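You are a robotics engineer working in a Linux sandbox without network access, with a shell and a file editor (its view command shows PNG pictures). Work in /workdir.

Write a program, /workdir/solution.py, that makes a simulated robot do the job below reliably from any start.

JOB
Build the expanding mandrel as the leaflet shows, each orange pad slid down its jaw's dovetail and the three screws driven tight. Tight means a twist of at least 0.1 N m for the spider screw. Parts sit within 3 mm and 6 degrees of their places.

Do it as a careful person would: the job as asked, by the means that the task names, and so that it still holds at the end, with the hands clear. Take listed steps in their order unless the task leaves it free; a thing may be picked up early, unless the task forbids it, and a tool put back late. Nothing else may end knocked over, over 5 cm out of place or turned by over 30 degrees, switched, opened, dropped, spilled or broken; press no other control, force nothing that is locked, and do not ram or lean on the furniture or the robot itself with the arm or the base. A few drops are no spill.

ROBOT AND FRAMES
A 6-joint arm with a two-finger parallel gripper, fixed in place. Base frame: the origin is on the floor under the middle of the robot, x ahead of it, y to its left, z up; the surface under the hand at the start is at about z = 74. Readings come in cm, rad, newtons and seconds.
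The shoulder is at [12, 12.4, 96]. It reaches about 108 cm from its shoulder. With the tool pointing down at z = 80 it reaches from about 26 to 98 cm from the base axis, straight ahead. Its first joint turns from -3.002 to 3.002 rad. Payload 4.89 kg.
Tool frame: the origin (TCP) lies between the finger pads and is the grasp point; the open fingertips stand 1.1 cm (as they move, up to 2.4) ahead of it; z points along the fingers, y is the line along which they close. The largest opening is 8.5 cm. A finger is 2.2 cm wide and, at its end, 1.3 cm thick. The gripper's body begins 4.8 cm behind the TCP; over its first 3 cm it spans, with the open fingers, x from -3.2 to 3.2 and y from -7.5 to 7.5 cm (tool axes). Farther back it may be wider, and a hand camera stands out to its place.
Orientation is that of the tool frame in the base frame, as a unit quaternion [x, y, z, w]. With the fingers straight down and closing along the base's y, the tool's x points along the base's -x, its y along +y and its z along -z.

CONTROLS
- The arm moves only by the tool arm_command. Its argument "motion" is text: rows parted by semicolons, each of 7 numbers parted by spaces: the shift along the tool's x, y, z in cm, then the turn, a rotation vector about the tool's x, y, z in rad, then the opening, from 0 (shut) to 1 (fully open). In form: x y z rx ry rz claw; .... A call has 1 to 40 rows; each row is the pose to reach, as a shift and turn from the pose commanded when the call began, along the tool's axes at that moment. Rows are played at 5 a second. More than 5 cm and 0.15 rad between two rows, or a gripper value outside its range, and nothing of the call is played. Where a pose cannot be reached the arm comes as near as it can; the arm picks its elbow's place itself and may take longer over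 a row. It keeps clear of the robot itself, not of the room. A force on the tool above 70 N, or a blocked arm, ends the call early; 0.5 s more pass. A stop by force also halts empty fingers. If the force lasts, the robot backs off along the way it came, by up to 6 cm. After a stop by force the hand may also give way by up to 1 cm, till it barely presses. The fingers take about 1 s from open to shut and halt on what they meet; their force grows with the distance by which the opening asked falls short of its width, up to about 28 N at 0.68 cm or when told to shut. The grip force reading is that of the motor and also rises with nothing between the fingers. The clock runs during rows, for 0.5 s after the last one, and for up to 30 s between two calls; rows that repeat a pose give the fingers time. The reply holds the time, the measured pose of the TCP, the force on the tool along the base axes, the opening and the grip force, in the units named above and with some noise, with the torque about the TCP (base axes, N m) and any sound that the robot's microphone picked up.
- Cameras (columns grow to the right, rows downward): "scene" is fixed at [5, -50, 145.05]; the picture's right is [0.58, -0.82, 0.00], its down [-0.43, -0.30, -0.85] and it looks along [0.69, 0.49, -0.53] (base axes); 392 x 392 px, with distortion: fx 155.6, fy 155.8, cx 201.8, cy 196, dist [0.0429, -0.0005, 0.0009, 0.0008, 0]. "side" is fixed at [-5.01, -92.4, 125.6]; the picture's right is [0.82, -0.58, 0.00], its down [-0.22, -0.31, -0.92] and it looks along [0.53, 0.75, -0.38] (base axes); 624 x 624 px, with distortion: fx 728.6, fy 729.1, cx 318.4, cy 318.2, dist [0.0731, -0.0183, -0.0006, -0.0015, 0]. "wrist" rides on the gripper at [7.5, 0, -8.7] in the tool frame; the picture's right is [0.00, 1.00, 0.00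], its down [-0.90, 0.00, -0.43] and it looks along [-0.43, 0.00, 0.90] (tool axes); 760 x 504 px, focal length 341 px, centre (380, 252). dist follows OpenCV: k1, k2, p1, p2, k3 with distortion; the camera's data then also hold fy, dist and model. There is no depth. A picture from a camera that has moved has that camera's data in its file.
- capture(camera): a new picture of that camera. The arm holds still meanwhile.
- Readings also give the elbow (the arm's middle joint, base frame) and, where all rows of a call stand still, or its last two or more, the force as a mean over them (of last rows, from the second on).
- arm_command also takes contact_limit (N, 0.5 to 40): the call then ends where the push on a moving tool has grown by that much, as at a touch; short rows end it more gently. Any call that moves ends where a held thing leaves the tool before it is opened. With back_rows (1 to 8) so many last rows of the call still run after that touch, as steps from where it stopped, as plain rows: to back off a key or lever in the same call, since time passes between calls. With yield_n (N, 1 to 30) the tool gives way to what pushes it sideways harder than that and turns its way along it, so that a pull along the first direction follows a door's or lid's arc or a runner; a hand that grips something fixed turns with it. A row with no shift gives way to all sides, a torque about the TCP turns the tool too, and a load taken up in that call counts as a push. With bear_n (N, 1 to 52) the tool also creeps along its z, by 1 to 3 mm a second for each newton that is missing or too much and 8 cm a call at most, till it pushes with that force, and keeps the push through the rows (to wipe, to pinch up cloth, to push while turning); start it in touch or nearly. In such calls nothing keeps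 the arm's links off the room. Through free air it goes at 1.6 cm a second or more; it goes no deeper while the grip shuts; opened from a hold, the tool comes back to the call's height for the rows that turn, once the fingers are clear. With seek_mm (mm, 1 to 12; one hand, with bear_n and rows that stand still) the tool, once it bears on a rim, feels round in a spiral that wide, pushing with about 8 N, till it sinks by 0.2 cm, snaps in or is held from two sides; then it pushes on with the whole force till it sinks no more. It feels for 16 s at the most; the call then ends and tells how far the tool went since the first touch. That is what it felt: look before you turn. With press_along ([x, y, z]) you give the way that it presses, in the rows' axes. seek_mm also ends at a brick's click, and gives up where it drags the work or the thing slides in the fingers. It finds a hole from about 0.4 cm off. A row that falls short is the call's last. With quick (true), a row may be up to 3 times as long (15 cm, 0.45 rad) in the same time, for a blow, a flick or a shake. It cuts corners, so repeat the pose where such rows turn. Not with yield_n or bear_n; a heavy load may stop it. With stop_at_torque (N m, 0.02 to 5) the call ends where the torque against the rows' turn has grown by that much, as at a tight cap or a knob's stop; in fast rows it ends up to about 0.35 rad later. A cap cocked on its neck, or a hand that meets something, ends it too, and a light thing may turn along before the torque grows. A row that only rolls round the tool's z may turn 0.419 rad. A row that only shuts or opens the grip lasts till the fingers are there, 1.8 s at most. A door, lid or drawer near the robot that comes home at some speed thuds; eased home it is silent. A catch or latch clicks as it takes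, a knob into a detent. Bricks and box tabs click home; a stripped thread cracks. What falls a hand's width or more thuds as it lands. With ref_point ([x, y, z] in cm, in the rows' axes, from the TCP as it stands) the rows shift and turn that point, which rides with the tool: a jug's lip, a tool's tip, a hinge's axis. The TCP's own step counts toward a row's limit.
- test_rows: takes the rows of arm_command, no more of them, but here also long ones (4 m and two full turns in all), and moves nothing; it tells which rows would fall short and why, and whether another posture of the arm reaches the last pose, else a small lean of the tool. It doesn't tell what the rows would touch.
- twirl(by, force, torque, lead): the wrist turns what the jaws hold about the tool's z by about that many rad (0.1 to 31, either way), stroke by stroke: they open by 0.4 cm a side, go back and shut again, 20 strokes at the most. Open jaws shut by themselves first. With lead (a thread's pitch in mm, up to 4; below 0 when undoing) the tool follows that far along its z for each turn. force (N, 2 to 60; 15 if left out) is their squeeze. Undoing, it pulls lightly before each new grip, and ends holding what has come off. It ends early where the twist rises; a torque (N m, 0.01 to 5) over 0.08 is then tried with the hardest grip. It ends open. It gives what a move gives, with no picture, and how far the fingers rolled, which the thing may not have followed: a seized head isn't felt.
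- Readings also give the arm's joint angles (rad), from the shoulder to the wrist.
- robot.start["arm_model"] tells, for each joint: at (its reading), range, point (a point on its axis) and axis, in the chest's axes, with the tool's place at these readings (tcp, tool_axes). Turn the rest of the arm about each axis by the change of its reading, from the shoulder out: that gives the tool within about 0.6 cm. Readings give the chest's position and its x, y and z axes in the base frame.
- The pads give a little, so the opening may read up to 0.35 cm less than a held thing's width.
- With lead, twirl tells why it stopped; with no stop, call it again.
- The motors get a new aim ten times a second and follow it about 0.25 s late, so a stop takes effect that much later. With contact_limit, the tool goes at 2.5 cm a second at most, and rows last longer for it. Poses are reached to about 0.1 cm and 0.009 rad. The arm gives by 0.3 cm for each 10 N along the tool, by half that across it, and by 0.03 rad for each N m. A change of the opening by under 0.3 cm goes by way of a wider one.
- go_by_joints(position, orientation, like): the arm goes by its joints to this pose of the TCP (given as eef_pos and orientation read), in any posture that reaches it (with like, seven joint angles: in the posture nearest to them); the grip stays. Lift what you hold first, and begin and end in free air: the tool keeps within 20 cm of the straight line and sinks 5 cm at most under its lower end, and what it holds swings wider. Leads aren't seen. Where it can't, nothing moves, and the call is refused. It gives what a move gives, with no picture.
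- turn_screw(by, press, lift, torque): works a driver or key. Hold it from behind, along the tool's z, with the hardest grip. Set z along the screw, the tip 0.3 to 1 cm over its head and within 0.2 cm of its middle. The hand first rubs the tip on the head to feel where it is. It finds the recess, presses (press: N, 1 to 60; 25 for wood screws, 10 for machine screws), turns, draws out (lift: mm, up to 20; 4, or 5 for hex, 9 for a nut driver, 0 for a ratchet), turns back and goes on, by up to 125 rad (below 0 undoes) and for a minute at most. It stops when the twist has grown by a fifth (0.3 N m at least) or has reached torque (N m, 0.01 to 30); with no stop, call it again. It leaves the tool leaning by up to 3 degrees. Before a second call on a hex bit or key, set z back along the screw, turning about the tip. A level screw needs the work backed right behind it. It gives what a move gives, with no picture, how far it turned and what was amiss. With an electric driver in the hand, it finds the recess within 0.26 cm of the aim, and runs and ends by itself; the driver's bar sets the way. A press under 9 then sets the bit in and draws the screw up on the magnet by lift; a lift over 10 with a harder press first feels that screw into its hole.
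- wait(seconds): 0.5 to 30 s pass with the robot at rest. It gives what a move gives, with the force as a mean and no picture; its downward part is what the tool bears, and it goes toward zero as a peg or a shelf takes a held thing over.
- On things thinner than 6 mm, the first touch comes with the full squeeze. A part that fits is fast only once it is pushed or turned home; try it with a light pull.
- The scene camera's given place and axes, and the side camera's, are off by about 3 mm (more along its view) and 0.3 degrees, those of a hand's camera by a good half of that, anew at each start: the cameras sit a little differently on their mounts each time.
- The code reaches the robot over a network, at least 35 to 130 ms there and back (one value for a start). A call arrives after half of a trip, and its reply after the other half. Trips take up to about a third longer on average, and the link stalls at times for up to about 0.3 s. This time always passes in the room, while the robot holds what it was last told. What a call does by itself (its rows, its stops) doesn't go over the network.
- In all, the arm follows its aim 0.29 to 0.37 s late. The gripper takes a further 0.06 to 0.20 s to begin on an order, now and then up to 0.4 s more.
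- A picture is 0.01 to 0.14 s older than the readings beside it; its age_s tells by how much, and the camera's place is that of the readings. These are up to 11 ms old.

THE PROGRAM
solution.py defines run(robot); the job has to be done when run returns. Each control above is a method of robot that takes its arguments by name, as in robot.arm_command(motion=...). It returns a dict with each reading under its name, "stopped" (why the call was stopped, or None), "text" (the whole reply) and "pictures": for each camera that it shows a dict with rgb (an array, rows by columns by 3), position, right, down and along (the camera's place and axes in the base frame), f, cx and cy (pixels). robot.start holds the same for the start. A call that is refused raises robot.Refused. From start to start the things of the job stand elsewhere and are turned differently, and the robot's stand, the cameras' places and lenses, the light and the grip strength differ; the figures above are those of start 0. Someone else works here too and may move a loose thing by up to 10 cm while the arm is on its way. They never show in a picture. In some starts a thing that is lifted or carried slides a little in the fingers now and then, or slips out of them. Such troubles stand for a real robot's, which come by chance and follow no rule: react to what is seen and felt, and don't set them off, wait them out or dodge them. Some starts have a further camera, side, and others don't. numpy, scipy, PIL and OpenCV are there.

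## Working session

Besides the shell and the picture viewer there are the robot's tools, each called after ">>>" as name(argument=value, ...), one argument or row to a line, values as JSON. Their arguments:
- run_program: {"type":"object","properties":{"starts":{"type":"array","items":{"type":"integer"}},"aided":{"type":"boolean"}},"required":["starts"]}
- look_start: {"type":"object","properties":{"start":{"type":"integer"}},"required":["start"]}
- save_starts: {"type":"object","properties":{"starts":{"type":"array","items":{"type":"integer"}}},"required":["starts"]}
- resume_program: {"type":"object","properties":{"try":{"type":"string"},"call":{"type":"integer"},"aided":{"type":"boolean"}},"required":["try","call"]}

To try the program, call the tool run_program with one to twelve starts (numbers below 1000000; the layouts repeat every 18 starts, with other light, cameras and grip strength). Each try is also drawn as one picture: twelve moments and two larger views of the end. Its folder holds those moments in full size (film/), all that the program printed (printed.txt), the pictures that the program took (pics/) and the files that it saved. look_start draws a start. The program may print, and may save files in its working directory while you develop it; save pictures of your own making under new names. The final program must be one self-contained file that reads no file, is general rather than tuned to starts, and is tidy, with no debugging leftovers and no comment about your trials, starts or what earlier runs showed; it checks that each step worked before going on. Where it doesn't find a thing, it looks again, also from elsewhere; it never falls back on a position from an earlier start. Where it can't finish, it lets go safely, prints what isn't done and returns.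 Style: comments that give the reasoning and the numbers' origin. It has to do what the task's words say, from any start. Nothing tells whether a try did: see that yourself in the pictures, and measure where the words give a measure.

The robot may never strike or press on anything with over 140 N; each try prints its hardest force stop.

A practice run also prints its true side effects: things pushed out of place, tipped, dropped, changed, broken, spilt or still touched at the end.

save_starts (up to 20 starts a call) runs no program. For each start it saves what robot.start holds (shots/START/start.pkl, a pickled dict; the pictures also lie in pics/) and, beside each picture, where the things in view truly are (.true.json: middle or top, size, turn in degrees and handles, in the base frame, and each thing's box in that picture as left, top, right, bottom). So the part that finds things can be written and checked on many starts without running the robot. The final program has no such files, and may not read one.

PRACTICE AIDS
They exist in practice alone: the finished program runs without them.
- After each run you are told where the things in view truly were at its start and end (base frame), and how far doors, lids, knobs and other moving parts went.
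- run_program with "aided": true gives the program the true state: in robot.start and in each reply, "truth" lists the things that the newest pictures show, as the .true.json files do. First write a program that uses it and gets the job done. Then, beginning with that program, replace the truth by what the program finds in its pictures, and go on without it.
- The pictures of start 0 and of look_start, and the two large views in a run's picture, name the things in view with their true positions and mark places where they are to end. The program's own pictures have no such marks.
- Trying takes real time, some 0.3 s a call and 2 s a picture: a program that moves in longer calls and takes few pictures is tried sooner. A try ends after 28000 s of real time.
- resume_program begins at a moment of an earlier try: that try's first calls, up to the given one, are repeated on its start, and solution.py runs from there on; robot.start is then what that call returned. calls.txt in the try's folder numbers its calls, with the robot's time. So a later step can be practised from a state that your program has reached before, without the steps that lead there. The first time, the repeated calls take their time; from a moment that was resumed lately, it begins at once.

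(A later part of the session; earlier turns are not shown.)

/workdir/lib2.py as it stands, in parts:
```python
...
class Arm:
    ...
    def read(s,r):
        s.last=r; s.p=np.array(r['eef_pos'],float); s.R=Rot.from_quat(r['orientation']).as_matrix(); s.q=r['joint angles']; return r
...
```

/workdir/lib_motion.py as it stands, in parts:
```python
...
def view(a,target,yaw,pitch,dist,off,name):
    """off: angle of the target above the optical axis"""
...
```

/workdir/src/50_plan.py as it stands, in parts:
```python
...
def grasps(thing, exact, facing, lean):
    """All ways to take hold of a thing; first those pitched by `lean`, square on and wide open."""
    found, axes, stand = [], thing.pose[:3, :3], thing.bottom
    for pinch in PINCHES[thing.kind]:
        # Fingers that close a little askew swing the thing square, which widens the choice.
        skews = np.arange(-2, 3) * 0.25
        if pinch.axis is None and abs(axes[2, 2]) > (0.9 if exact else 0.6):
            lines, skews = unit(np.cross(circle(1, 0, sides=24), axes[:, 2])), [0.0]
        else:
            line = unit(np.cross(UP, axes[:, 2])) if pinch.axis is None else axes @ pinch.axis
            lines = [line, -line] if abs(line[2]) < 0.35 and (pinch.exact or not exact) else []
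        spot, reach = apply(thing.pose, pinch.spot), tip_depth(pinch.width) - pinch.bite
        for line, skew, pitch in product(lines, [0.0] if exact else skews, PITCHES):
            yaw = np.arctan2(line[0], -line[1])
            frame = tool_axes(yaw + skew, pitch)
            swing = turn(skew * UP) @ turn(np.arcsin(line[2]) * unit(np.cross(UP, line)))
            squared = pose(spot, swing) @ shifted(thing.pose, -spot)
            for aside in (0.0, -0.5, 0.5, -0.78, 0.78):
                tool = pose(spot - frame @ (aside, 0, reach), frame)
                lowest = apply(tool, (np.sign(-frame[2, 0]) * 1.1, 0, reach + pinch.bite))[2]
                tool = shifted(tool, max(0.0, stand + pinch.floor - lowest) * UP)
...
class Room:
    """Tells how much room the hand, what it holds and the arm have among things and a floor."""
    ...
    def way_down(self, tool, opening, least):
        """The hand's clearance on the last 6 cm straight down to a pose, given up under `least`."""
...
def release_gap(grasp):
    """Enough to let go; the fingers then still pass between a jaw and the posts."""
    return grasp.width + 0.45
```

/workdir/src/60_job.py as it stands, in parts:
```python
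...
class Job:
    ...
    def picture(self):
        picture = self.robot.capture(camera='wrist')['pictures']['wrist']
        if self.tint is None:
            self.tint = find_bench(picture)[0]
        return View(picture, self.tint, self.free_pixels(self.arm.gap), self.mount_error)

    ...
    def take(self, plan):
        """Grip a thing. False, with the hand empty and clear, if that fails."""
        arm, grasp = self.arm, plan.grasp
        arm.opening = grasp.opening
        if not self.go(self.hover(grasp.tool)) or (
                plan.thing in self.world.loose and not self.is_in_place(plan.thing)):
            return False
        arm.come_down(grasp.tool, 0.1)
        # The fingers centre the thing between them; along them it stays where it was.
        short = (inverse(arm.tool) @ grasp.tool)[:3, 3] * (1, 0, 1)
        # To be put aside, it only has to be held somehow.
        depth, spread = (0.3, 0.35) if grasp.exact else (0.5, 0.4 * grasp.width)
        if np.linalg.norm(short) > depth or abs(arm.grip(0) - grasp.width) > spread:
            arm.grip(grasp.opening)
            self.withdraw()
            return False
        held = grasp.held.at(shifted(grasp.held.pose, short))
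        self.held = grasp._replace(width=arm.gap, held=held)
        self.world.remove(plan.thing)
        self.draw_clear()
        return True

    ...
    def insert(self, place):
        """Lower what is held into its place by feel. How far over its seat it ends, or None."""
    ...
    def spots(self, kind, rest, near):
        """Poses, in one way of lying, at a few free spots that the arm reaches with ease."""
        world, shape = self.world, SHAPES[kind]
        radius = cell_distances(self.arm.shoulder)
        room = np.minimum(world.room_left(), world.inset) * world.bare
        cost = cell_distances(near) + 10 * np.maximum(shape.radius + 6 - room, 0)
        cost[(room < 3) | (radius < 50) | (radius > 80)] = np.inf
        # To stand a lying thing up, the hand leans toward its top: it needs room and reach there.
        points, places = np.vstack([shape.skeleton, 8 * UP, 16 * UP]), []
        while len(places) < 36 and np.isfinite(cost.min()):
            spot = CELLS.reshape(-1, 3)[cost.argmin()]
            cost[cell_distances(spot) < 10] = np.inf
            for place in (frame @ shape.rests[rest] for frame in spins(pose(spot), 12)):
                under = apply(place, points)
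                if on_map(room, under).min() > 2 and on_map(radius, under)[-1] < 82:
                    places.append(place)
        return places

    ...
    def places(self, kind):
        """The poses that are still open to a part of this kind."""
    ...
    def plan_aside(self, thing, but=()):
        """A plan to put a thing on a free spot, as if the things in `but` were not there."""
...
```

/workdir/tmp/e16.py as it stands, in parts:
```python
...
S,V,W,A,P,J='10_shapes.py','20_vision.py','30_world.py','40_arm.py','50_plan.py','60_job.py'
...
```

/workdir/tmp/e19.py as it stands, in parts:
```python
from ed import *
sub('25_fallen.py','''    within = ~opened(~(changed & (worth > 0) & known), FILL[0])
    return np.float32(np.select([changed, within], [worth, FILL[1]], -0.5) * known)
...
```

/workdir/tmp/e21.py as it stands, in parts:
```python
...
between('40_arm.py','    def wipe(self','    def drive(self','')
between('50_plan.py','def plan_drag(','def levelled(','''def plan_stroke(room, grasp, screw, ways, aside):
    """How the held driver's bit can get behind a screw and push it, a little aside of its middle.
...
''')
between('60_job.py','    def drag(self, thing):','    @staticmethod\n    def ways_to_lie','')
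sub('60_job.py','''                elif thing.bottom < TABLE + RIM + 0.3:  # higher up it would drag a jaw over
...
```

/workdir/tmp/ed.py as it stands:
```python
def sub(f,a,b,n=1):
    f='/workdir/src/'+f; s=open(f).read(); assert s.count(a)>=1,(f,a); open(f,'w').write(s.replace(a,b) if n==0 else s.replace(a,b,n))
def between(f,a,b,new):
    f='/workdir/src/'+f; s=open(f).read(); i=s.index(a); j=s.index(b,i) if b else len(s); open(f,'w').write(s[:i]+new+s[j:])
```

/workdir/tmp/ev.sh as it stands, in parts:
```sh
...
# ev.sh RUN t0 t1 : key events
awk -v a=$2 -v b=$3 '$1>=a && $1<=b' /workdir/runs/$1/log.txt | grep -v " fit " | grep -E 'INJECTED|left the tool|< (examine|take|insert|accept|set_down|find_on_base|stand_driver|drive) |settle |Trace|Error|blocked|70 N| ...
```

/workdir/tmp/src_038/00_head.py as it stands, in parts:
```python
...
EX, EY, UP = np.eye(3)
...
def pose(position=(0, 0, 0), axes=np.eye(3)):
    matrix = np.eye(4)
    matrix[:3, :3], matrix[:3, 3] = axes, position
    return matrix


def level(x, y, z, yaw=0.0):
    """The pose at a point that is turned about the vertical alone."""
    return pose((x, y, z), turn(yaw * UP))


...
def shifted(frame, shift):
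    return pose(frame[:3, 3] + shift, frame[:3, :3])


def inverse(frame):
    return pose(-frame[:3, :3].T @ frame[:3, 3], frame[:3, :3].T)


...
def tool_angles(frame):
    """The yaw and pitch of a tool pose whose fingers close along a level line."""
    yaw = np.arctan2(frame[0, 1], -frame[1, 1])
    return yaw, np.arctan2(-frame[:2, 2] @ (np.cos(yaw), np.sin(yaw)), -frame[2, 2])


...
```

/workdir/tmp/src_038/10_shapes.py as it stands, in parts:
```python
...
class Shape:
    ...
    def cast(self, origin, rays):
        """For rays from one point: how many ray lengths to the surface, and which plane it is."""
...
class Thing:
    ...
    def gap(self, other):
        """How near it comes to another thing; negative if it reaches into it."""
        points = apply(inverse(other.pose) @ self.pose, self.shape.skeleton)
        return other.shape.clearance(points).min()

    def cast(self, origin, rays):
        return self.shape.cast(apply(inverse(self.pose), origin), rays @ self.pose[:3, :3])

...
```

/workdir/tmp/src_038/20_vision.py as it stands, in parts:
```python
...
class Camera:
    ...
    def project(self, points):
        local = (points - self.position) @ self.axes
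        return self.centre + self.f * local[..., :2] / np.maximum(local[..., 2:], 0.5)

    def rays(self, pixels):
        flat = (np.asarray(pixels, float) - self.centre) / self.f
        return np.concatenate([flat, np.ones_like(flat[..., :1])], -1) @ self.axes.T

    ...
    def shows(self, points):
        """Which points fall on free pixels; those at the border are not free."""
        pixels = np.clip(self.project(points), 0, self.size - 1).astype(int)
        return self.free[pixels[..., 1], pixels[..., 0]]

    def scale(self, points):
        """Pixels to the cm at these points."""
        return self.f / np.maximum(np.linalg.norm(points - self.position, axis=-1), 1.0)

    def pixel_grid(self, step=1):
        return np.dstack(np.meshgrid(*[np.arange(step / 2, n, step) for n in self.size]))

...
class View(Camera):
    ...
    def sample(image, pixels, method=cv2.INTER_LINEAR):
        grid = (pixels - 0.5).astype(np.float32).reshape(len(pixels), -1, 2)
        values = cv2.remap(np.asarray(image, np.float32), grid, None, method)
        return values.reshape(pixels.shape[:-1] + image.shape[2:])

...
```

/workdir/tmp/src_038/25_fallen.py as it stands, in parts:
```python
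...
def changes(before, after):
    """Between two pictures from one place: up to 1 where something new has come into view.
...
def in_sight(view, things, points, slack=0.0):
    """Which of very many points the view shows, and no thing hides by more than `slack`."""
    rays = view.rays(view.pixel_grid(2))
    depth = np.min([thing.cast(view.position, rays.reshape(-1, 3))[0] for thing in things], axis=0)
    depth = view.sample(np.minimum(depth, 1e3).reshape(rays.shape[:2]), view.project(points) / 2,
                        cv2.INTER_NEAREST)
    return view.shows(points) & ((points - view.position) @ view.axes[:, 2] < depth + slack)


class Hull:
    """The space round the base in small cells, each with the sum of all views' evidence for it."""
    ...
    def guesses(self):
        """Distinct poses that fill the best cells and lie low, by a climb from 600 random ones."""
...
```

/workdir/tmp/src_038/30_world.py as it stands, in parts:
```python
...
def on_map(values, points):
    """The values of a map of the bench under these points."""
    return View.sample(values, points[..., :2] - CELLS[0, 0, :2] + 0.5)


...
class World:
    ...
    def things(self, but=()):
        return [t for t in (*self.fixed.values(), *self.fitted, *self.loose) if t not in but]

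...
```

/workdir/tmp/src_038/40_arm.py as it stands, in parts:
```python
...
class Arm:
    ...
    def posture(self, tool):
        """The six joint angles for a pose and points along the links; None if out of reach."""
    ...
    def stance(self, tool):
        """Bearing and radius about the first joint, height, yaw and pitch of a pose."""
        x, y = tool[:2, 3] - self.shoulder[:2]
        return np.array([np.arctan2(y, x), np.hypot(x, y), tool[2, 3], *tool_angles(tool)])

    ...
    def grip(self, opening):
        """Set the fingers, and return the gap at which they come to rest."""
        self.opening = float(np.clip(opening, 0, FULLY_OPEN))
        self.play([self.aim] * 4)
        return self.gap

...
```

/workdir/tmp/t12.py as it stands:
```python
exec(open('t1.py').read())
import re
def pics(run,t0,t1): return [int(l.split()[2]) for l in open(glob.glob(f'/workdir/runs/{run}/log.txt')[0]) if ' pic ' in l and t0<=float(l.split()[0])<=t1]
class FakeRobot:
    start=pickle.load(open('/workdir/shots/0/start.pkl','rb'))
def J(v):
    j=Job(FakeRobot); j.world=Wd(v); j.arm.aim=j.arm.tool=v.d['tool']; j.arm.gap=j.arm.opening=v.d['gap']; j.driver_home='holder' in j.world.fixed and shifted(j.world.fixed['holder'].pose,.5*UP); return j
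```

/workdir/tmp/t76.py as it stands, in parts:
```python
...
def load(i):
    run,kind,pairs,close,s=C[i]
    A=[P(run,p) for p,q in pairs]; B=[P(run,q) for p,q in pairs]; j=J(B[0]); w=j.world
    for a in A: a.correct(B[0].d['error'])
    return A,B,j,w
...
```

```bash
cd /workdir && awk '$2>=465 && $2<=478' runs/038_start258/calls.txt | cut -c1-200 | head -14; cd tmp; cat > t83.py <<'E'
exec(open('t12.py').read())
run='038_start258'; v=P(run,pics(run,1290,1300)[-1]); j=J(v); w=j.world
print([(t.kind,np.round(t.middle,1).tolist()) for t in w.loose])
jaw=[t for t in w.loose if t.kind=='jaw'][0]; places=j.places('jaw'); print([p[:3,3] for p in places])
G=grasps(jaw,True,0,0); room=Room(j.arm,w.things([jaw]))
for g in G[:400]:
    if g.cost>1.0: break
    tool=places[0]@inverse(g.held.pose)
    print('%.1f'%g.cost,np.round(tool_angles(g.tool),2),np.round(tool_angles(tool),2),'%.2f'%room.way_down(g.tool,g.opening,0), j.arm.posture(tool) is not None,[(t.kind,round(Room(j.arm,[t]).way_down(tool,release_gap(g),-5),2)) for t in w.things([jaw]) if Room(j.arm,[t]).way_down(tool,release_gap(g),-5)<.3])
E
python3 t83.py 2>&1 | sed 's/np.float[0-9]*//g' | cut -c1-330 | head -16
```

```text
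200 465.5 s arm_command
201 465.6 s capture
202 467.3 s arm_command
203 470.6 s arm_command
204 473.2 s arm_command
205 475.1 s arm_command
206 477.3 s arm_command
[('cone', [67.4, 41.8, 76.0]), ('strip', [83.9, 33.0, 74.5]), ('screw', [61.2, 51.6, 74.9]), ('pad', [65.1, 56.7, 75.7]), ('pad', [54.3, 32.4, 75.7]), ('pad', [58.6, 20.4, 75.7]), ('pad', [81.2, 18.6, 75.7]), ('pad', [45.4, 38.8, 75.7]), ('pad', [52.7, 41.7, 75.7]), ('screw', [89.6, 30.3, 74.9]), ('screw', [101.6, 24.2, 74.9]), 
[array([64.137, 22.106, 76.6  ])]
0.0 [-0.  0.] [-2.88  0.  ] -1.00 True [('base', (0.08))]
0.2 [3.14 0.  ] [0.26 0.  ] 1.00 False [('base', -1.0), ('holder', -1.0), ('driver', -1.0), ('leaflet', -1.0), ('wall', -1.0), ('spring', -1.0), ('jaw', -1.0), ('jaw', -1.0), ('jaw', -1.0), ('jaw', -1.0), ('jaw', -1.0), ('cone', -1.0), ('strip', -1.0), ('screw', -1.0), ('pad', -1.0), ('pad', -1.0), ('pad', -1.0), ('pad', -1.0), 
0.2 [-0.  -0.1] [-2.88 -0.1 ] -1.00 True [('base', (0.08))]
0.2 [-0.   0.1] [-2.88  0.1 ] -1.00 True [('base', (0.08))]
0.4 [ 3.14 -0.1 ] [ 0.26 -0.1 ] 1.00 False [('base', -1.0), ('holder', -1.0), ('driver', -1.0), ('leaflet', -1.0), ('wall', -1.0), ('spring', -1.0), ('jaw', -1.0), ('jaw', -1.0), ('jaw', -1.0), ('jaw', -1.0), ('jaw', -1.0), ('cone', -1.0), ('strip', -1.0), ('screw', -1.0), ('pad', -1.0), ('pad', -1.0), ('pad', -1.0), ('pad', -1.
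0.4 [3.14 0.1 ] [0.26 0.1 ] 1.00 False [('base', -1.0), ('holder', -1.0), ('driver', -1.0), ('leaflet', -1.0), ('wall', -1.0), ('spring', -1.0), ('jaw', -1.0), ('jaw', -1.0), ('jaw', -1.0), ('jaw', -1.0), ('jaw', -1.0), ('cone', -1.0), ('strip', -1.0), ('screw', -1.0), ('pad', -1.0), ('pad', -1.0), ('pad', -1.0), ('pad', -1.0), 
0.4 [-0.  -0.2] [-2.88 -0.2 ] -1.00 True [('base', (0.08))]
0.4 [-0.   0.2] [-2.88  0.2 ] -1.00 True [('base', (0.08))]
0.6 [-0.  0.] [-2.88  0.  ] -1.00 True [('base', (0.08))]
0.6 [-0.  0.] [-2.88  0.  ] -1.00 True [('base', (0.08))]
0.6 [ 3.14 -0.2 ] [ 0.26 -0.2 ] 1.00 False [('base', -1.0), ('holder', -1.0), ('driver', -1.0), ('leaflet', -1.0), ('wall', -1.0), ('spring', -1.0), ('jaw', -1.0), ('jaw', -1.0), ('jaw', -1.0), ('jaw', -1.0), ('jaw', -1.0), ('cone', -1.0), ('strip', -1.0), ('screw', -1.0), ('pad', -1.0), ('pad', -1.0), ('pad', -1.0), ('pad', -1.
0.6 [3.14 0.2 ] [0.26 0.2 ] 1.00 False [('base', -1.0), ('holder', -1.0), ('driver', -1.0), ('leaflet', -1.0), ('wall', -1.0), ('spring', -1.0), ('jaw', -1.0), ('jaw', -1.0), ('jaw', -1.0), ('jaw', -1.0), ('jaw', -1.0), ('cone', -1.0), ('strip', -1.0), ('screw', -1.0), ('pad', -1.0), ('pad', -1.0), ('pad', -1.0), ('pad', -1.0), 
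0.6 [-0.  -0.3] [-2.88 -0.3 ] -1.00 True [('base', (0.08))]
0.6 [-0.   0.3] [-2.88  0.3 ] -1.00 True [('base', (0.08))]
```

```bash
cd /workdir && for r in 261 252; do echo == $r; t=$(grep INJECTED runs/038_start$r/log.txt | awk '{print $1}'); awk -v a=$t '$1>=a' runs/038_start$r/log.txt | grep -E "INJECTED|left the tool|< (examine|take|insert|accept|set_down|find_on_base|search_bench)|> rake|plan <screw" | sed -E 's/ +/ /g; s/cost[0-9.]+ //; s/ s[0-9]+>/>/g; s/< //' | cut -c1-90 | head -42; done
```

```text
== 261
 1046 stop [62.01 29.5 90.07] INJECTED left the tool screw
 1098 find_on_base = <screw [63.18 31.31 76.9 ] y163.8 r1>
 1098 plan <screw [63.18 31.31 76.9 ] y163.8 r1> None 7.7s
 1098 plan <screw [63.18 31.31 76.9 ] y163.8 r1> None 7.4s
 1098 > rake <screw [63.18 31.31 76.9 ] y163.8 r1>
 1142 take Plan(driver open5.5 pitch0.1) = True
 1267 insert [90.83 19.48 74.5 ] = 0.03
 1328 find_on_base = <screw [60.61 32.65 74.16] y-35.1 r1>
 1328 plan <screw [60.61 32.65 74.16] y-35.1 r1> None 7.9s
 1328 plan <screw [60.61 32.65 74.16] y-35.1 r1> None 8.3s
 1328 > rake <screw [60.61 32.65 74.16] y-35.1 r1>
 1377 take Plan(driver open5.5 pitch-0.1) = True
 1450 insert [90.83 19.48 74.5 ] = 0.02
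 1506 find_on_base = <screw [60.67 32.71 74.15] y-20.3 r1>
 1506 plan <screw [60.67 32.71 74.15] y-20.3 r1> None 5.2s
 1506 plan <screw [60.67 32.71 74.15] y-20.3 r1> None 5.8s
 1506 > rake <screw [60.67 32.71 74.15] y-20.3 r1>
 1547 take Plan(driver open5.5 pitch-0.1) = True
 1624 insert [90.83 19.48 74.5 ] = 0.02
 1691 find_on_base = <screw [60.8 32.81 74.07] y31.2 r1>
 1691 plan <screw [60.8 32.81 74.07] y31.2 r1> None 6.0s
 1691 plan <screw [60.8 32.81 74.07] y31.2 r1> None 5.5s
 1691 > rake <screw [60.8 32.81 74.07] y31.2 r1>
 1742 take Plan(driver open5.5 pitch-0.1) = True
 1826 insert [90.83 19.48 74.5 ] = 0.01
 1871 search_bench = None
 1880 examine <screw [105.3 33.49 74.73] y-48.3 r1> = True
 1880 plan <screw [105.3 33.49 74.73] y-48.3 r1> None 0.2s
 1898 examine <screw [104.13 32.73 74.25] y108.9 r1> = True
 1898 plan <screw [104.13 32.73 74.25] y108.9 r1> None 0.3s
 1898 plan <screw [104.13 32.73 74.25] y108.9 r1> None 1.1s
 1898 plan <screw [104.13 32.73 74.25] y108.9 r1> None 1.2s
 1898 plan <screw [104.13 32.73 74.25] y108.9 r1> None 1.1s
 1898 plan <screw [104.13 32.73 74.25] y108.9 r1> None 1.1s
 1898 plan <screw [104.13 32.73 74.25] y108.9 r1> None 1.2s
 1898 plan <screw [104.13 32.73 74.25] y108.9 r1> None 1.1s
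 1922 examine <screw [104.13 32.73 74.25] y108.9 r1> = False
 1939 search_bench = None
 1946 examine <screw [74.11 62.62 74.27] y128.0 r1> = False
 1968 search_bench = None
 1979 examine <screw [61.09 32.98 74.27] y-48.5 r1> = True
 1979 plan <screw [61.09 32.98 74.27] y-48.5 r1> None 0.3s
== 252
 1002 stop [ 52.23 -11.62 88.18] INJECTED left the tool screw
 1061 find_on_base = <screw [ 52.31 -12.31 80.91] y-72.5 r1>
 1061 plan <screw [ 52.31 -12.31 80.91] y-72.5 r1> None 6.6s
 1061 plan <screw [ 52.31 -12.31 80.91] y-72.5 r1> None 6.3s
 1061 > rake <screw [ 52.31 -12.31 80.91] y-72.5 r1>
 1142 find_on_base = <screw [ 51.71 -11.94 80.6 ] y-122.3 r1>
 1142 plan <screw [ 51.71 -11.94 80.6 ] y-122.3 r1> None 7.5s
 1142 plan <screw [ 51.71 -11.94 80.6 ] y-122.3 r1> None 6.8s
 1142 > rake <screw [ 51.71 -11.94 80.6 ] y-122.3 r1>
 1230 find_on_base = <screw [ 51.74 -11.94 80.65] y-127.3 r1>
 1230 plan <screw [ 51.74 -11.94 80.65] y-127.3 r1> None 10.1s
 1230 plan <screw [ 51.74 -11.94 80.65] y-127.3 r1> Plan(screw open4.4 pitch0.0) 8.5s
 1277 take Plan(screw open4.4 pitch0.0) = False
 1277 > rake <screw [ 51.74 -11.94 80.65] y-127.3 r1>
 1330 find_on_base = <screw [ 50.45 -14.38 81.12] y172.3 r1>
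 1330 plan <screw [ 50.45 -14.38 81.12] y172.3 r1> None 8.0s
 1330 plan <screw [ 50.45 -14.38 81.12] y172.3 r1> None 7.8s
 1330 > rake <screw [ 50.45 -14.38 81.12] y172.3 r1>
 1365 examine <screw [ 58.66 -47.07 74. ] y5.7 r0> = False
 1371 examine <screw [ 91.44 -66.93 74. ] y1.1 r0> = False
 1385 examine <screw [ 82.2 -26. 74.14] y-26.1 r1> = True
 1385 plan <screw [ 82.2 -26. 74.14] y-26.1 r1> None 0.3s
 1402 examine <screw [ 82.23 -27.28 74.14] y15.5 r1> = True
 1402 plan <screw [ 82.23 -27.28 74.14] y15.5 r1> None 0.4s
 1427 examine <screw [ 82.38 -26.08 74.13] y25.1 r0> = True
 1427 plan <screw [ 82.38 -26.08 74.13] y25.1 r0> None 0.4s
 1427 plan <screw [ 82.38 -26.08 74.13] y25.1 r0> None 5.5s
 1427 plan <screw [ 82.38 -26.08 74.13] y25.1 r0> None 5.1s
 1427 plan <screw [ 82.38 -26.08 74.13] y25.1 r0> None 5.1s
 1463 examine <screw [ 82.28 -27.22 74.58] y3.6 r1> = True
 1463 plan <screw [ 82.28 -27.22 74.58] y3.6 r1> None 0.2s
 1463 plan <screw [ 82.28 -27.22 74.58] y3.6 r1> None 2.4s
 1463 plan <screw [ 82.28 -27.22 74.58] y3.6 r1> None 2.3s
 1463 plan <screw [ 82.28 -27.22 74.58] y3.6 r1> None 2.4s
 1463 plan <screw [ 82.28 -27.22 74.58] y3.6 r1> None 2.2s
 1463 plan <screw [ 82.28 -27.22 74.58] y3.6 r1> None 2.4s
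 1463 plan <screw [ 82.28 -27.22 74.58] y3.6 r1> None 2.7s
 1508 examine <screw [ 82.39 -25.12 74.18] y-53.6 r1> = True
 1508 plan <screw [ 82.39 -25.12 74.18] y-53.6 r1> None 0.4s
 1508 plan <screw [ 82.39 -25.12 74.18] y-53.6 r1> None 5.2s
 1508 plan <screw [ 82.39 -25.12 74.18] y-53.6 r1> None 6.2s
 1508 plan <screw [ 82.39 -25.12 74.18] y-53.6 r1> None 6.1s
```

```bash
cd /workdir/tmp; cat > t84.py <<'E'
exec(open('t12.py').read())
run='038_start266'; n=pics(run,590,612); v=P(run,n[-1]); j=J(v); w=j.world
jaw=[t for t in w.loose if t.kind=='jaw'][0]; print(j.arm.shoulder, j.arm.stance(pose(jaw.middle))[:2], [(t.kind,round(jaw.gap(t),1)) for t in w.things([jaw]) if jaw.gap(t)<12], on_map(w.inset,jaw.middle))
G=grasps(jaw,False,0,0); import collections; c=collections.Counter()
for g in G:
    if j.arm.posture(g.tool) is None: c['reach']+=1; continue
    if any(j.arm.posture(shifted(g.tool,h*UP)) is None for h in (3,6)): c['reach up']+=1; continue
    r=[(round(Room(j.arm,[t]).way_down(g.tool,g.opening,-5),1),t.kind) for t in w.things() if t.kind in('leaflet','wall','holder','jaw','driver','base')]
    c[min(r)[1], min(r)[0]>0]+=1
print(c)
ims=[cv2.resize(P(run,k).picture['rgb'],None,fx=.66,fy=.66,interpolation=cv2.INTER_AREA) for k in n[-2:]]
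run='038_start261'
for a,b in ((1310,1329),(1490,1507)):
    row=[]
    for k in pics(run,a-20,b)[-3:]:
        v=P(run,k); c=np.array([60.8,32.8,74.4]); p=v.project(c); h=int(4*v.scale(c))
        row.append(cv2.resize(cv2.getRectSubPix(v.picture['rgb'],(2*h,2*h),tuple(map(float,p))),(166,166),interpolation=cv2.INTER_CUBIC))
    ims.append(np.pad(np.hstack(row),((0,0),(0,4),(0,0))))
cv2.imwrite('a.png',np.vstack([np.hstack(ims[:2]),np.hstack(ims[2:])])[...,::-1])
E
python3 t84.py; awk '$1>=1377 && $1<=1450' ../runs/038_start261/log.txt | grep "rake slide" | cut -c1-90; tail -1 ../runs/038_start261/log.txt | cut -c1-100
```

```text
 1404     rake slide True [59.7  32.97 75.93] [-0.3, -0.1, -3.0]
 1409     rake slide True [59.76 32.94 74.17] [0.5, -0.2, -2.9]
 1414     rake slide True [62.72 34.77 74.14] [0.5, -0.4, -3.4]
 1418     rake slide True [62.77 34.76 81.31] [-0.8, 0.5, -4.2]
 3002  end cpu 771 [ 0.15  0.18  0.14 -3.37  1.03  1.56] <base [65.38 23.73 74.  ] y-135.0 r0 s0> <hTraceback (most recent call last):
  File "/workdir/tmp/t84.py", line 3, in <module>
    jaw=[t for t in w.loose if t.kind=='jaw'][0]; print(j.arm.shoulder, j.arm.stance(pose(jaw.middle))[:2], [(t.kind,round(jaw.gap(t),1)) for t in w.things([jaw]) if jaw.gap(t)<12], on_map(w.inset,jaw.middle))
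                                                                                                                                                                                      ~~~~~~^^^^^^^^^^^^^^^^^^^^
  File "sol", line 805, in on_map
  File "sol", line 472, in sample
ValueError: cannot reshape array of size 2 into shape (2,newaxis,2)
```

```bash
cd /workdir/tmp; sed -i 's/on_map(w.inset,jaw.middle))/on_map(w.inset,jaw.middle[None]))/' t84.py; python3 t84.py; sed -n '/def sample/,/def cover/p' ../src/20_vision.py | head -14; cat t1.py | head -30
```

```text
[ 5.99  0.   96.01] [  1.23  106.461] [('holder', np.float64(9.5)), ('leaflet', np.float64(0.5)), ('strip', np.float64(10.4))] [23.577]
Counter({'reach': 3044, ('base', np.False_): 86, ('jaw', np.False_): 18, ('driver', np.False_): 12})
    def sample(image, pixels, method=cv2.INTER_LINEAR):
        grid = (pixels - 0.5).astype(np.float32).reshape(len(pixels), -1, 2)
        values = cv2.remap(np.asarray(image, np.float32), grid, None, method)
        return values.reshape(pixels.shape[:-1] + image.shape[2:])

    def cover(self, things, margin=0.0):
import sys,time,glob; sys.path.insert(0,'/workdir/tmp')
from u import L,sheet,pic
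import pickle
src=''.join(open(f).read() for f in sorted(glob.glob('/workdir/src/[0-8]*.py'))); t0=time.time(); exec(compile(src,'sol','exec'))
np.set_printoptions(suppress=True,precision=3,linewidth=200)
H0=np.array([-.048,.157,.33,.0035,-.001,.0015])
MOUNT=pose((7.5,0,-8.75),np.column_stack([(0,1,0),(-.9028,0,-.4301),(-.4301,0,.9028)]))
_F={}
def mkview(p,err=np.zeros(6),gap=8.5,tint=None):
    if gap not in _F: _F[gap]=Camera(p,MOUNT).unhidden(Thing('hand',pose(),shape=hand_shape(gap)))
    return View(p,find_bench(p)[0] if tint is None else tint,_F[gap],err)
def draw(v,things,X=None,half=None,size=400,others=(),mask=False):
    rgb=v.rgb.copy()
    if mask: rgb[~v.free]=rgb[~v.free]*.7+(0,0,70)
    if X is None: s=1; o=np.zeros(2); im=np.ascontiguousarray(rgb.clip(0,255).astype('u1'))
    else:
        u=v.project(np.array(X,float)); half*=v.scale(np.array(X,float)); s=size/(2*half); o=u-half
        im=cv2.warpAffine(rgb,np.array([[s,0,(.5-o[0])*s-.5],[0,s,(.5-o[1])*s-.5]]),(size,size),flags=cv2.INTER_CUBIC).clip(0,255).astype('u1')
    for t in things:
        P,n,sure=seen_edges(v,t,others)
        for q,k in zip((v.project(P)-o)*s-.5,sure): cv2.circle(im,(int(q[0]*16),int(q[1]*16)),18 if s>1 else 9,(0,255,0) if k else (255,0,255),-1,cv2.LINE_AA,4)
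        if X is None and len(P) and t.kind in ('screw','strip','cone'): cv2.putText(im,t.kind+str(t.rest),tuple(int(a) for a in v.project(t.middle)+8),0,.4,(255,255,0))
    return im
def yawof(t): return np.degrees(np.arctan2(t.pose[1,0],t.pose[0,0]))
def kindof(n): return [k for k in ('screw','jaw','pad','spider','cone','spring') if k in n][0]
def compare(w,T):
    out=[]; used=[]; E=[]
    for t in T:
        k=kindof(t['name']); c=np.array(t['centre'][:2]); C=[x for x in w.loose if x.kind==k]
        m=min(C,key=lambda x:np.linalg.norm(x.pose[:2,3]-c),default=None); d=np.linalg.norm(m.pose[:2,3]-c) if m else 99
```

View /workdir/tmp/a.png

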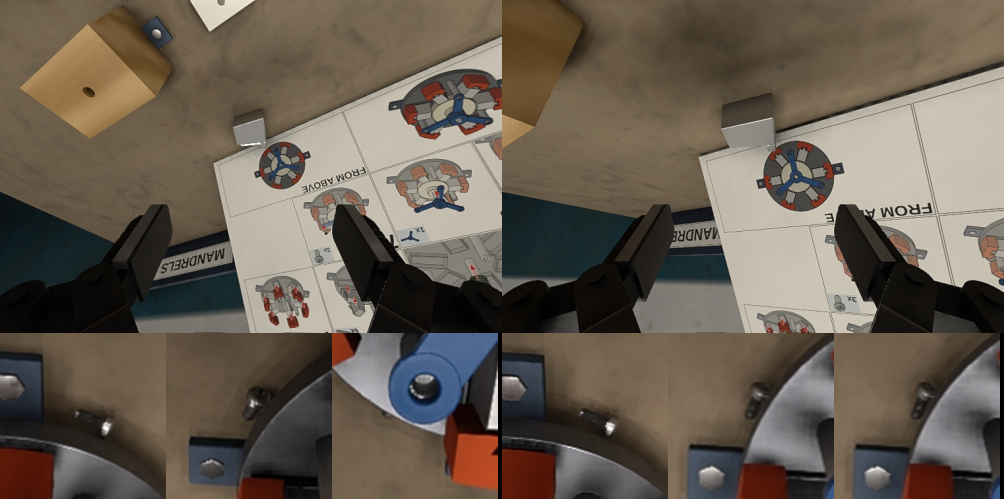

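```bash
cd /workdir/tmp; cat > t85.py <<'E'
exec(open('t12.py').read())
run='038_start266'; n=pics(run,590,612); v=P(run,n[-1]); j=J(v); w=j.world
jaw=[t for t in w.loose if t.kind=='jaw'][0]
G=grasps(jaw,False,0,0); import collections; c=collections.Counter(); print(set(np.round(tool_angles(g.tool)[1],2) for g in G if j.arm.posture(g.tool) is not None))
for g in G:
    if j.arm.posture(g.tool) is None: continue
    if Room(j.arm,[]).way_down(g.tool,g.opening,-5)<.12: c['floor/reach %.1f'%Room(j.arm,[]).way_down(g.tool,g.opening,-5)]+=1; continue
    r=[(round(Room(j.arm,[t]).way_down(g.tool,g.opening,-5),1),t.kind+'*'*(t is jaw)) for t in w.things()]
    print(np.round(tool_angles(g.tool),2),round(g.width,1),round(g.opening,1),[(float(a),b) for a,b in r if a<.2])
print(c)
E
python3 t85.py | sed 's/np.float64//g' | cut -c1-150 | awk 'NR<28 || /Counter/'
```

```text
{(0.75), (0.9), (1.2), (1.05), (-0.75), (-0.9), (-1.2), (-1.05)}
[-1.97  0.75] 4.2 5.5 [(-1.7, 'base'), (0.1, 'holder'), (-0.3, 'jaw'), (0.0, 'jaw')]
[-1.97  0.75] 4.2 5.5 [(-1.3, 'base'), (0.1, 'holder'), (0.1, 'jaw')]
[-1.97  0.75] 4.2 4.8 [(-1.7, 'base'), (0.1, 'holder'), (-0.3, 'jaw'), (0.0, 'jaw')]
[ 1.42 -0.75] 4.2 6.5 [(-1.2, 'base')]
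[-1.72  0.75] 4.2 6.5 [(-1.2, 'base')]
[-1.97  0.75] 4.2 4.8 [(-1.3, 'base'), (0.1, 'holder'), (0.1, 'jaw')]
[ 1.42 -0.9 ] 4.2 6.5 [(-4.8, 'base'), (-0.1, 'spring'), (-3.4, 'jaw'), (-3.0, 'jaw'), (-0.7, 'driver')]
[-1.97  0.75] 4.2 5.5 [(-1.1, 'base')]
[ 1.42 -0.75] 4.2 6.5 [(-0.9, 'base')]
[-1.72  0.75] 4.2 6.5 [(-0.9, 'base')]
[-1.97  0.9 ] 4.2 5.5 [(-4.7, 'base'), (-0.5, 'spring'), (-2.6, 'jaw'), (-3.3, 'jaw'), (-0.5, 'strip')]
[ 1.42 -0.75] 4.2 5.8 [(-1.2, 'base')]
[-1.72  0.75] 4.2 5.8 [(-1.2, 'base')]
[ 1.42 -0.9 ] 4.2 6.5 [(-4.6, 'base'), (0.1, 'spring'), (-3.1, 'jaw'), (-2.7, 'jaw'), (-0.5, 'driver')]
[ 1.42 -0.9 ] 4.2 5.8 [(-4.8, 'base'), (-0.1, 'spring'), (-3.4, 'jaw'), (-3.0, 'jaw'), (-0.7, 'driver')]
[-1.97  0.75] 4.2 4.8 [(-1.1, 'base')]
[ 1.42 -0.75] 4.2 5.8 [(-0.9, 'base')]
[-1.72  0.75] 4.2 5.8 [(-0.9, 'base')]
[ 1.67 -0.9 ] 4.2 7.5 [(-2.6, 'base'), (-0.2, 'holder'), (-2.3, 'jaw'), (-0.4, 'jaw'), (-2.1, 'driver')]
[ 1.42 -0.75] 4.2 6.5 [(-0.7, 'base')]
[-1.72  0.75] 4.2 6.5 [(-0.7, 'base')]
[-1.97  0.9 ] 4.2 4.8 [(-4.7, 'base'), (-0.5, 'spring'), (-2.6, 'jaw'), (-3.3, 'jaw'), (-0.5, 'strip')]
[ 1.42 -0.9 ] 4.2 5.8 [(-4.6, 'base'), (0.1, 'spring'), (-3.1, 'jaw'), (-2.7, 'jaw'), (-0.5, 'driver')]
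[ 1.42 -0.9 ] 4.2 6.5 [(-4.4, 'base'), (-2.9, 'jaw'), (-2.7, 'jaw'), (-0.3, 'driver')]
[-2.22  0.9 ] 4.2 6.5 [(-3.1, 'base'), (-1.1, 'holder'), (-0.4, 'jaw'), (-2.1, 'jaw'), (-3.4, 'jaw'), (-0.1, 'strip')]
[-1.72  0.9 ] 4.2 6.5 [(-4.4, 'base'), (-2.9, 'jaw'), (-2.7, 'jaw'), (-0.5, 'strip'), (-0.3, 'driver')]
Counter({'floor/reach -0.2': 8, 'floor/reach -2.3': 8, 'floor/reach 0.0': 8, 'floor/reach -2.0': 8, 'floor/reach -6.2': 8, 'floor/reach -1.8': 8, 'flo
```

```bash
cd /workdir/tmp; cat > t86.py <<'E'
exec(open('t12.py').read())
run='038_start266'; n=pics(run,590,612); v=P(run,n[-1]); j=J(v); w=j.world
jaw=[t for t in w.loose if t.kind=='jaw'][0]
for p in (.6,.63,.66,.69,.72,.75):
    PITCHES=np.array([-p,p]); G=grasps(jaw,False,0,0); room=Room(j.arm,w.things([jaw])); me=Room(j.arm,[jaw])
    r=[(round(float(room.way_down(g.tool,g.opening,-5)),2),round(float(me.way_down(g.tool,g.opening,-5)),2),round(float(tool_angles(g.tool)[0]),2)) for g in G if j.arm.posture(g.tool) is not None]
    print(p,len(r),sorted(r)[::-1][:4], j.plan_aside(jaw) is not None)
E
python3 t86.py; sed -n '/^class View/,/^def seen_edges/p' ../src/20_vision.py | head -70; sed -n '/^class Thing/,$p' ../src/10_shapes.py | head -60
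```

```text
0.6 0 [] False
0.63 0 [] False
0.66 2 [(0.59, 0.65, -1.97), (0.59, 0.3, -1.97)] True
0.69 8 [(0.29, 0.5, 1.42), (0.29, 0.5, -1.72), (0.29, 0.27, 1.42), (0.29, 0.27, -1.72)] True
0.72 8 [(-0.43, 0.49, 1.42), (-0.43, 0.49, -1.72), (-0.43, 0.27, 1.42), (-0.43, 0.27, -1.72)] False
0.75 18 [(-0.68, 0.62, 1.42), (-0.68, 0.62, -1.72), (-0.68, 0.27, 1.42), (-0.68, 0.27, -1.72)] False
class View(Camera):
    """A picture with its camera, and its pixels sorted into colour classes."""

    def __init__(self, picture, tint, free=None, mount_error=np.zeros(6)):
        self.picture, self.given = picture, camera_pose(picture)
        super().__init__(picture, self.given, free)
        self.correct(mount_error)
        self.rgb = cv2.GaussianBlur(picture['rgb'].astype(np.float32), (0, 0), 0.5)
        classes = self._sort_colours(*log_colours(picture['rgb']), tint)
        self.classes = {name: mask & self.free for name, mask in classes.items()}

    def correct(self, mount_error):
        """Allow for the shift and turn by which the camera sits off its given place."""
        frame = self.given @ pose(mount_error[:3], turn(mount_error[3:]))
        self.position, self.axes = frame[:3, 3], frame[:3, :3]

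    def _sort_colours(self, light, warm, green, tint):
        """Colours are taken against the table's own, so the camera's cast drops out."""
        tan = (abs(warm - tint) < 0.09) & (abs(green) < 0.1) & (light > 3.7) & self.free

        def against_table(values, usual):
            """The values less those of the table nearby; lamps tint it unevenly."""
            typical = np.median(values[tan]) if tan.mean() > 0.01 else usual
            small = [cv2.GaussianBlur(cv2.resize(a.astype(np.float32), None, fx=1 / 8, fy=1 / 8,
                                                 interpolation=cv2.INTER_AREA), (0, 0), 5)
                     for a in ((values - typical) * tan, tan)]
            return values - typical - cv2.resize(small[0] / (small[1] + 0.02), values.shape[::-1])

        lit = self.rgb.max(2) > 23  # darker pixels are too grainy to have a colour
        warm, green = against_table(warm, tint), against_table(green, 0.0)
        self.warm, self.light = warm, against_table(light, np.median(light))
        # The spring is hollow and open between its coils, so its outline is filled in.
        coils = cv2.morphologyEx(np.uint8((green > 0.16) & (warm < 0.1) & lit), cv2.MORPH_CLOSE,
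                                 np.ones((5, 5)))
        for outline in cv2.findContours(coils, cv2.RETR_EXTERNAL, cv2.CHAIN_APPROX_SIMPLE)[0]:
            cv2.fillConvexPoly(coils, cv2.convexHull(outline), 1)
        plain = coils == 0
        # Typical warmth against the table: steel -0.3, spider -0.8, pads 1.2, the block 0.4.
        return {
            'table': (plain & (abs(warm) < 0.1) & (abs(green) < 0.05)
                      & (abs(self.light + 0.1) < 0.6)),
            'grey': plain & (warm < -0.11) & (warm > -0.6) & (abs(green) < 0.13),
            'blue': (warm < -0.55) & (green < 0.15) & (self.light > -0.5),
            'green': ~plain,
            'orange': (warm > 0.6) & (green < -0.05),
            'wood': (warm > 0.15) & (warm < 0.9) & (green > -0.05) & (green < 0.16) & lit,
            'yellow': (warm > 0.7) & (green > 0.16) & lit,
        }

    @staticmethod
    def sample(image, pixels, method=cv2.INTER_LINEAR):
        grid = (pixels - 0.5).astype(np.float32).reshape(len(pixels), -1, 2)
        values = cv2.remap(np.asarray(image, np.float32), grid, None, method)
        return values.reshape(pixels.shape[:-1] + image.shape[2:])

    def cover(self, things, margin=0.0):
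        """The pixels that the things cover, with a margin in cm."""
        mask = np.zeros(self.rgb.shape[:2], np.uint8)
        for thing in things:
            width = max(1, round(2 * margin * self.scale(thing.middle)))
            for corners in thing.shape.solids:
                pixels = np.clip(self.project(apply(thing.pose, corners)) - 0.5, -8000, 8000)
                outline = cv2.convexHull(np.round(pixels).astype(np.int32))
                cv2.fillConvexPoly(mask, outline, 1)
                cv2.polylines(mask, [outline], True, 1, min(width, 60))
        return mask > 0


def seen_edges(view, thing, others=()):
class Thing:
    """A shape at a pose. `sight` tells how well it was seen, `tries` how often it was tackled."""

    def __init__(self, kind, frame, shape=None):
        self.kind, self.pose, self.shape = kind, frame, shape or SHAPES[kind]
        self.sight, self.tries = 0.0, 0

    @property
    def middle(self):
        return apply(self.pose, self.shape.middle)

    @property
    def bottom(self):
        return apply(self.pose, self.shape.corners)[:, 2].min()

    @property
    def rest(self):
        """The number of the way in which it lies; 0 is upright."""
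        return np.argmax([rest[2, :3] @ self.pose[2, :3] - 0.3 * (k == 0)
                          for k, rest in enumerate(self.shape.rests)])

    def at(self, frame):
        return Thing(self.kind, frame, self.shape)

    def grounded(self):
        """A copy that is raised or lowered till it touches the bench."""
        return self.at(shifted(self.pose, (TABLE - self.bottom) * UP))

    def gap(self, other):
        """How near it comes to another thing; negative if it reaches into it."""
        points = apply(inverse(other.pose) @ self.pose, self.shape.skeleton)
        return other.shape.clearance(points).min()

    def cast(self, origin, rays):
        return self.shape.cast(apply(inverse(self.pose), origin), rays @ self.pose[:3, :3])

    def shows_colour(self, plane):
        """Which of these planes (-1: none) are sure to show the colour of the shape."""
        rise = self.shape.planes[:, :3] @ self.pose[2, :3]
        return (plane >= 0) & (plane < self.shape.first_vague) & (
            (rise[plane] > 0.9) | (not self.shape.shiny))


def hidden(things, eye, points):
    """Which of the points lie behind one of the things, as seen from the eye."""
    rays, behind = points - eye, np.zeros(len(points), bool)
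    directions = unit(rays)
    for thing in things:
        toward = thing.middle - eye
        near = toward @ toward - (directions @ toward) ** 2 < thing.shape.radius ** 2
        if near.any():
            behind[near] |= thing.cast(eye, rays[near])[0] < 0.996
    return behind
```

```bash
cd /workdir/tmp; grep -B3 -A10 "confirm <spider" ../runs/038_start264/log.txt | grep " pic " | head -9 | cut -c1-70; cat > t87.py <<'E'
exec(open('t12.py').read())
import resource
def mem(s): print(s,resource.getrusage(resource.RUSAGE_SELF).ru_maxrss//1024,'MB',round(time.process_time(),1),flush=True)
run='038_start264'; after=[P(run,n) for n in range(80,86)]; j=J(after[-1]); w=j.world
cand=[P(run,n) for n in range(68,79)]; mem('loaded')
ev=[]
for v in after:
    b=min(cand,key=lambda c:abs(c.given-v.given).max()); ev.append((v,changes(b,v)))
mem('changes'); base=w.fixed['base']; others=[base]+w.fitted
for reach in (11,22):
    h=Hull('screw',ev,base,others,reach); mem('hull'); print(h.peak,h.is_empty); g=h.guesses(); mem('guesses')
E
python3 t87.py; grep -c . ../runs/038_start264/log.txt; ls -la --time-style=full-iso ../runs/038_start264/log.txt ../runs/038_start2{56,65,68}/log.txt ../runs/038_start264/p085.pkl | cut -c30-
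```

```text
  791     pic 59 [55.3  14.22 98.64] [1.92 0.  ]
  794     pic 60 [49.56  7.62 88.21] [0.87 0.  ]
  798     pic 61 [57.69  5.75 88.33] [1.92 0.  ]
  806     pic 62 [62.03 12.15 88.32] [-0.69 -0.  ]
  816     pic 63 [60.01 18.69 88.27] [0.35 0.  ]
  820     pic 64 [53.77 20.2  88.24] [1.92 0.01]
  823     pic 65 [48.78 15.18 88.11] [2.45 0.  ]
  827    pic 66 [68.04 11.89 86.63] [2.45 0.01]
  830     pic 67 [67.47 12.37 84.46] [ 2.88 -0.1 ]
loaded 326 MB 4.1
changes 355 MB 5.2
hull 729 MB 20.3
[52.842 11.816 83.6  ] False
guesses 729 MB 22.2
hull 729 MB 34.8
[52.842 11.816 83.6  ] False
guesses 729 MB 36.4
351
11 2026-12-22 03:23:02.235656051 +0000 ../runs/038_start256/log.txt
47 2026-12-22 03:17:26.443644478 +0000 ../runs/038_start264/log.txt
96 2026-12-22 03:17:26.121287856 +0000 ../runs/038_start264/p085.pkl
34 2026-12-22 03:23:07.891656246 +0000 ../runs/038_start265/log.txt
87 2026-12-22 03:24:38.103659355 +0000 ../runs/038_start268/log.txt
```

```bash
cd /workdir && python3 - <<'E'
import sys; sys.path.insert(0,'tmp')
from ed import *
# memory
between('25_fallen.py','    rays = view.rays(view.pixel_grid(2))','    return view.shows(points)','''    rays = view.rays(view.pixel_grid(2))
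    depth = [np.min([thing.cast(view.position, band)[0] for thing in things], axis=0)
             for band in np.array_split(rays.reshape(-1, 3), 24)]  # in bands, to spare memory
    depth = np.minimum(np.concatenate(depth), 1e3).reshape(rays.shape[:2])
    depth = view.sample(depth, view.project(points) / 2, cv2.INTER_NEAREST)
''')
# pitches between the grid's
sub('50_plan.py',"""    found, axes, stand = [], thing.pose[:3, :3], thing.bottom
""","""    found, axes, stand = [], thing.pose[:3, :3], thing.bottom
    # At the end of the arm's reach only a narrow range of pitches will do; each try has others.
    pitches = PITCHES * (1 - 0.04 * (max(thing.tries - 1, 0) % 5))
""")
sub('50_plan.py',"else skews, PITCHES):","else skews, pitches):")
# held askew
sub('60_job.py',"""        # To be put aside, it only has to be held somehow.
        depth, spread = (0.3, 0.35) if grasp.exact else (0.5, 0.4 * grasp.width)
        if np.linalg.norm(short) > depth or abs(arm.grip(0) - grasp.width) > spread:
""","""        depth, least, most = 0.3, grasp.width - 0.35, grasp.width + 0.35
        if not grasp.exact:  # to be put aside, it only has to be held somehow, if need be askew
            depth, least, most = 0.5, 0.6 * grasp.width, max(1.4 * grasp.width, grasp.opening - 0.8)
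        if np.linalg.norm(short) > depth or not least < arm.grip(0) < most:
""")
# yaw of a put-down part
sub('60_job.py',"""                if on_map(room, under).min() > 2 and on_map(radius, under)[-1] < 82:
                    places.append(place)
""","""                # The last joint's range has a gap; a part must stand so that either grip is open.
                is_handy = rest or shape.spin < np.pi or abs(self.arm.roll(place)) > 0.6 < abs(
                    self.arm.roll(place @ level(0, 0, 0, np.pi)))
                if is_handy and on_map(room, under).min() > 2 and on_map(radius, under)[-1] < 82:
                    places.append(place)
""")
E
grep -n "def tool_axes" -A14 src/00_head.py; grep -n "def level" -A4 src/00_head.py; python3 - <<'E'
import pickle; s=pickle.load(open('/workdir/shots/0/start.pkl','rb')); print(s['arm_model']['range'])
E
```

```text
82:def tool_axes(yaw, pitch=0.0):
83-    """Fingers down with the camera toward `yaw`; `pitch` swings them away from the camera."""
84-    return turn(yaw * UP) @ np.diag([1.0, -1.0, -1.0]) @ turn(-pitch * EY)
85-
86-
87-def tool_angles(frame):
88-    """The yaw and pitch of a tool pose whose fingers close along a level line."""
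89-    yaw = np.arctan2(frame[0, 1], -frame[1, 1])
90-    return yaw, np.arctan2(-frame[:2, 2] @ (np.cos(yaw), np.sin(yaw)), -frame[2, 2])
91-
92-
93-def angle_between(a, b):
94-    """By how much two poses are turned against each other."""
95-    return np.arccos(np.clip((np.trace(a[:3, :3].T @ b[:3, :3]) - 1) / 2, -1, 1))
96-
55:def level(x, y, z, yaw=0.0):
56-    """The pose at a point that is turned about the vertical alone."""
57-    return pose((x, y, z), turn(yaw * UP))
58-
59-
[[-2.96706, 2.96706], [-1.65806, 1.95477], [0.0, 0.0], [0.03491, 2.86234], [-1.15192, 4.76475], [-2.96706, 2.96706], [-3.05433, 3.05433]]
```

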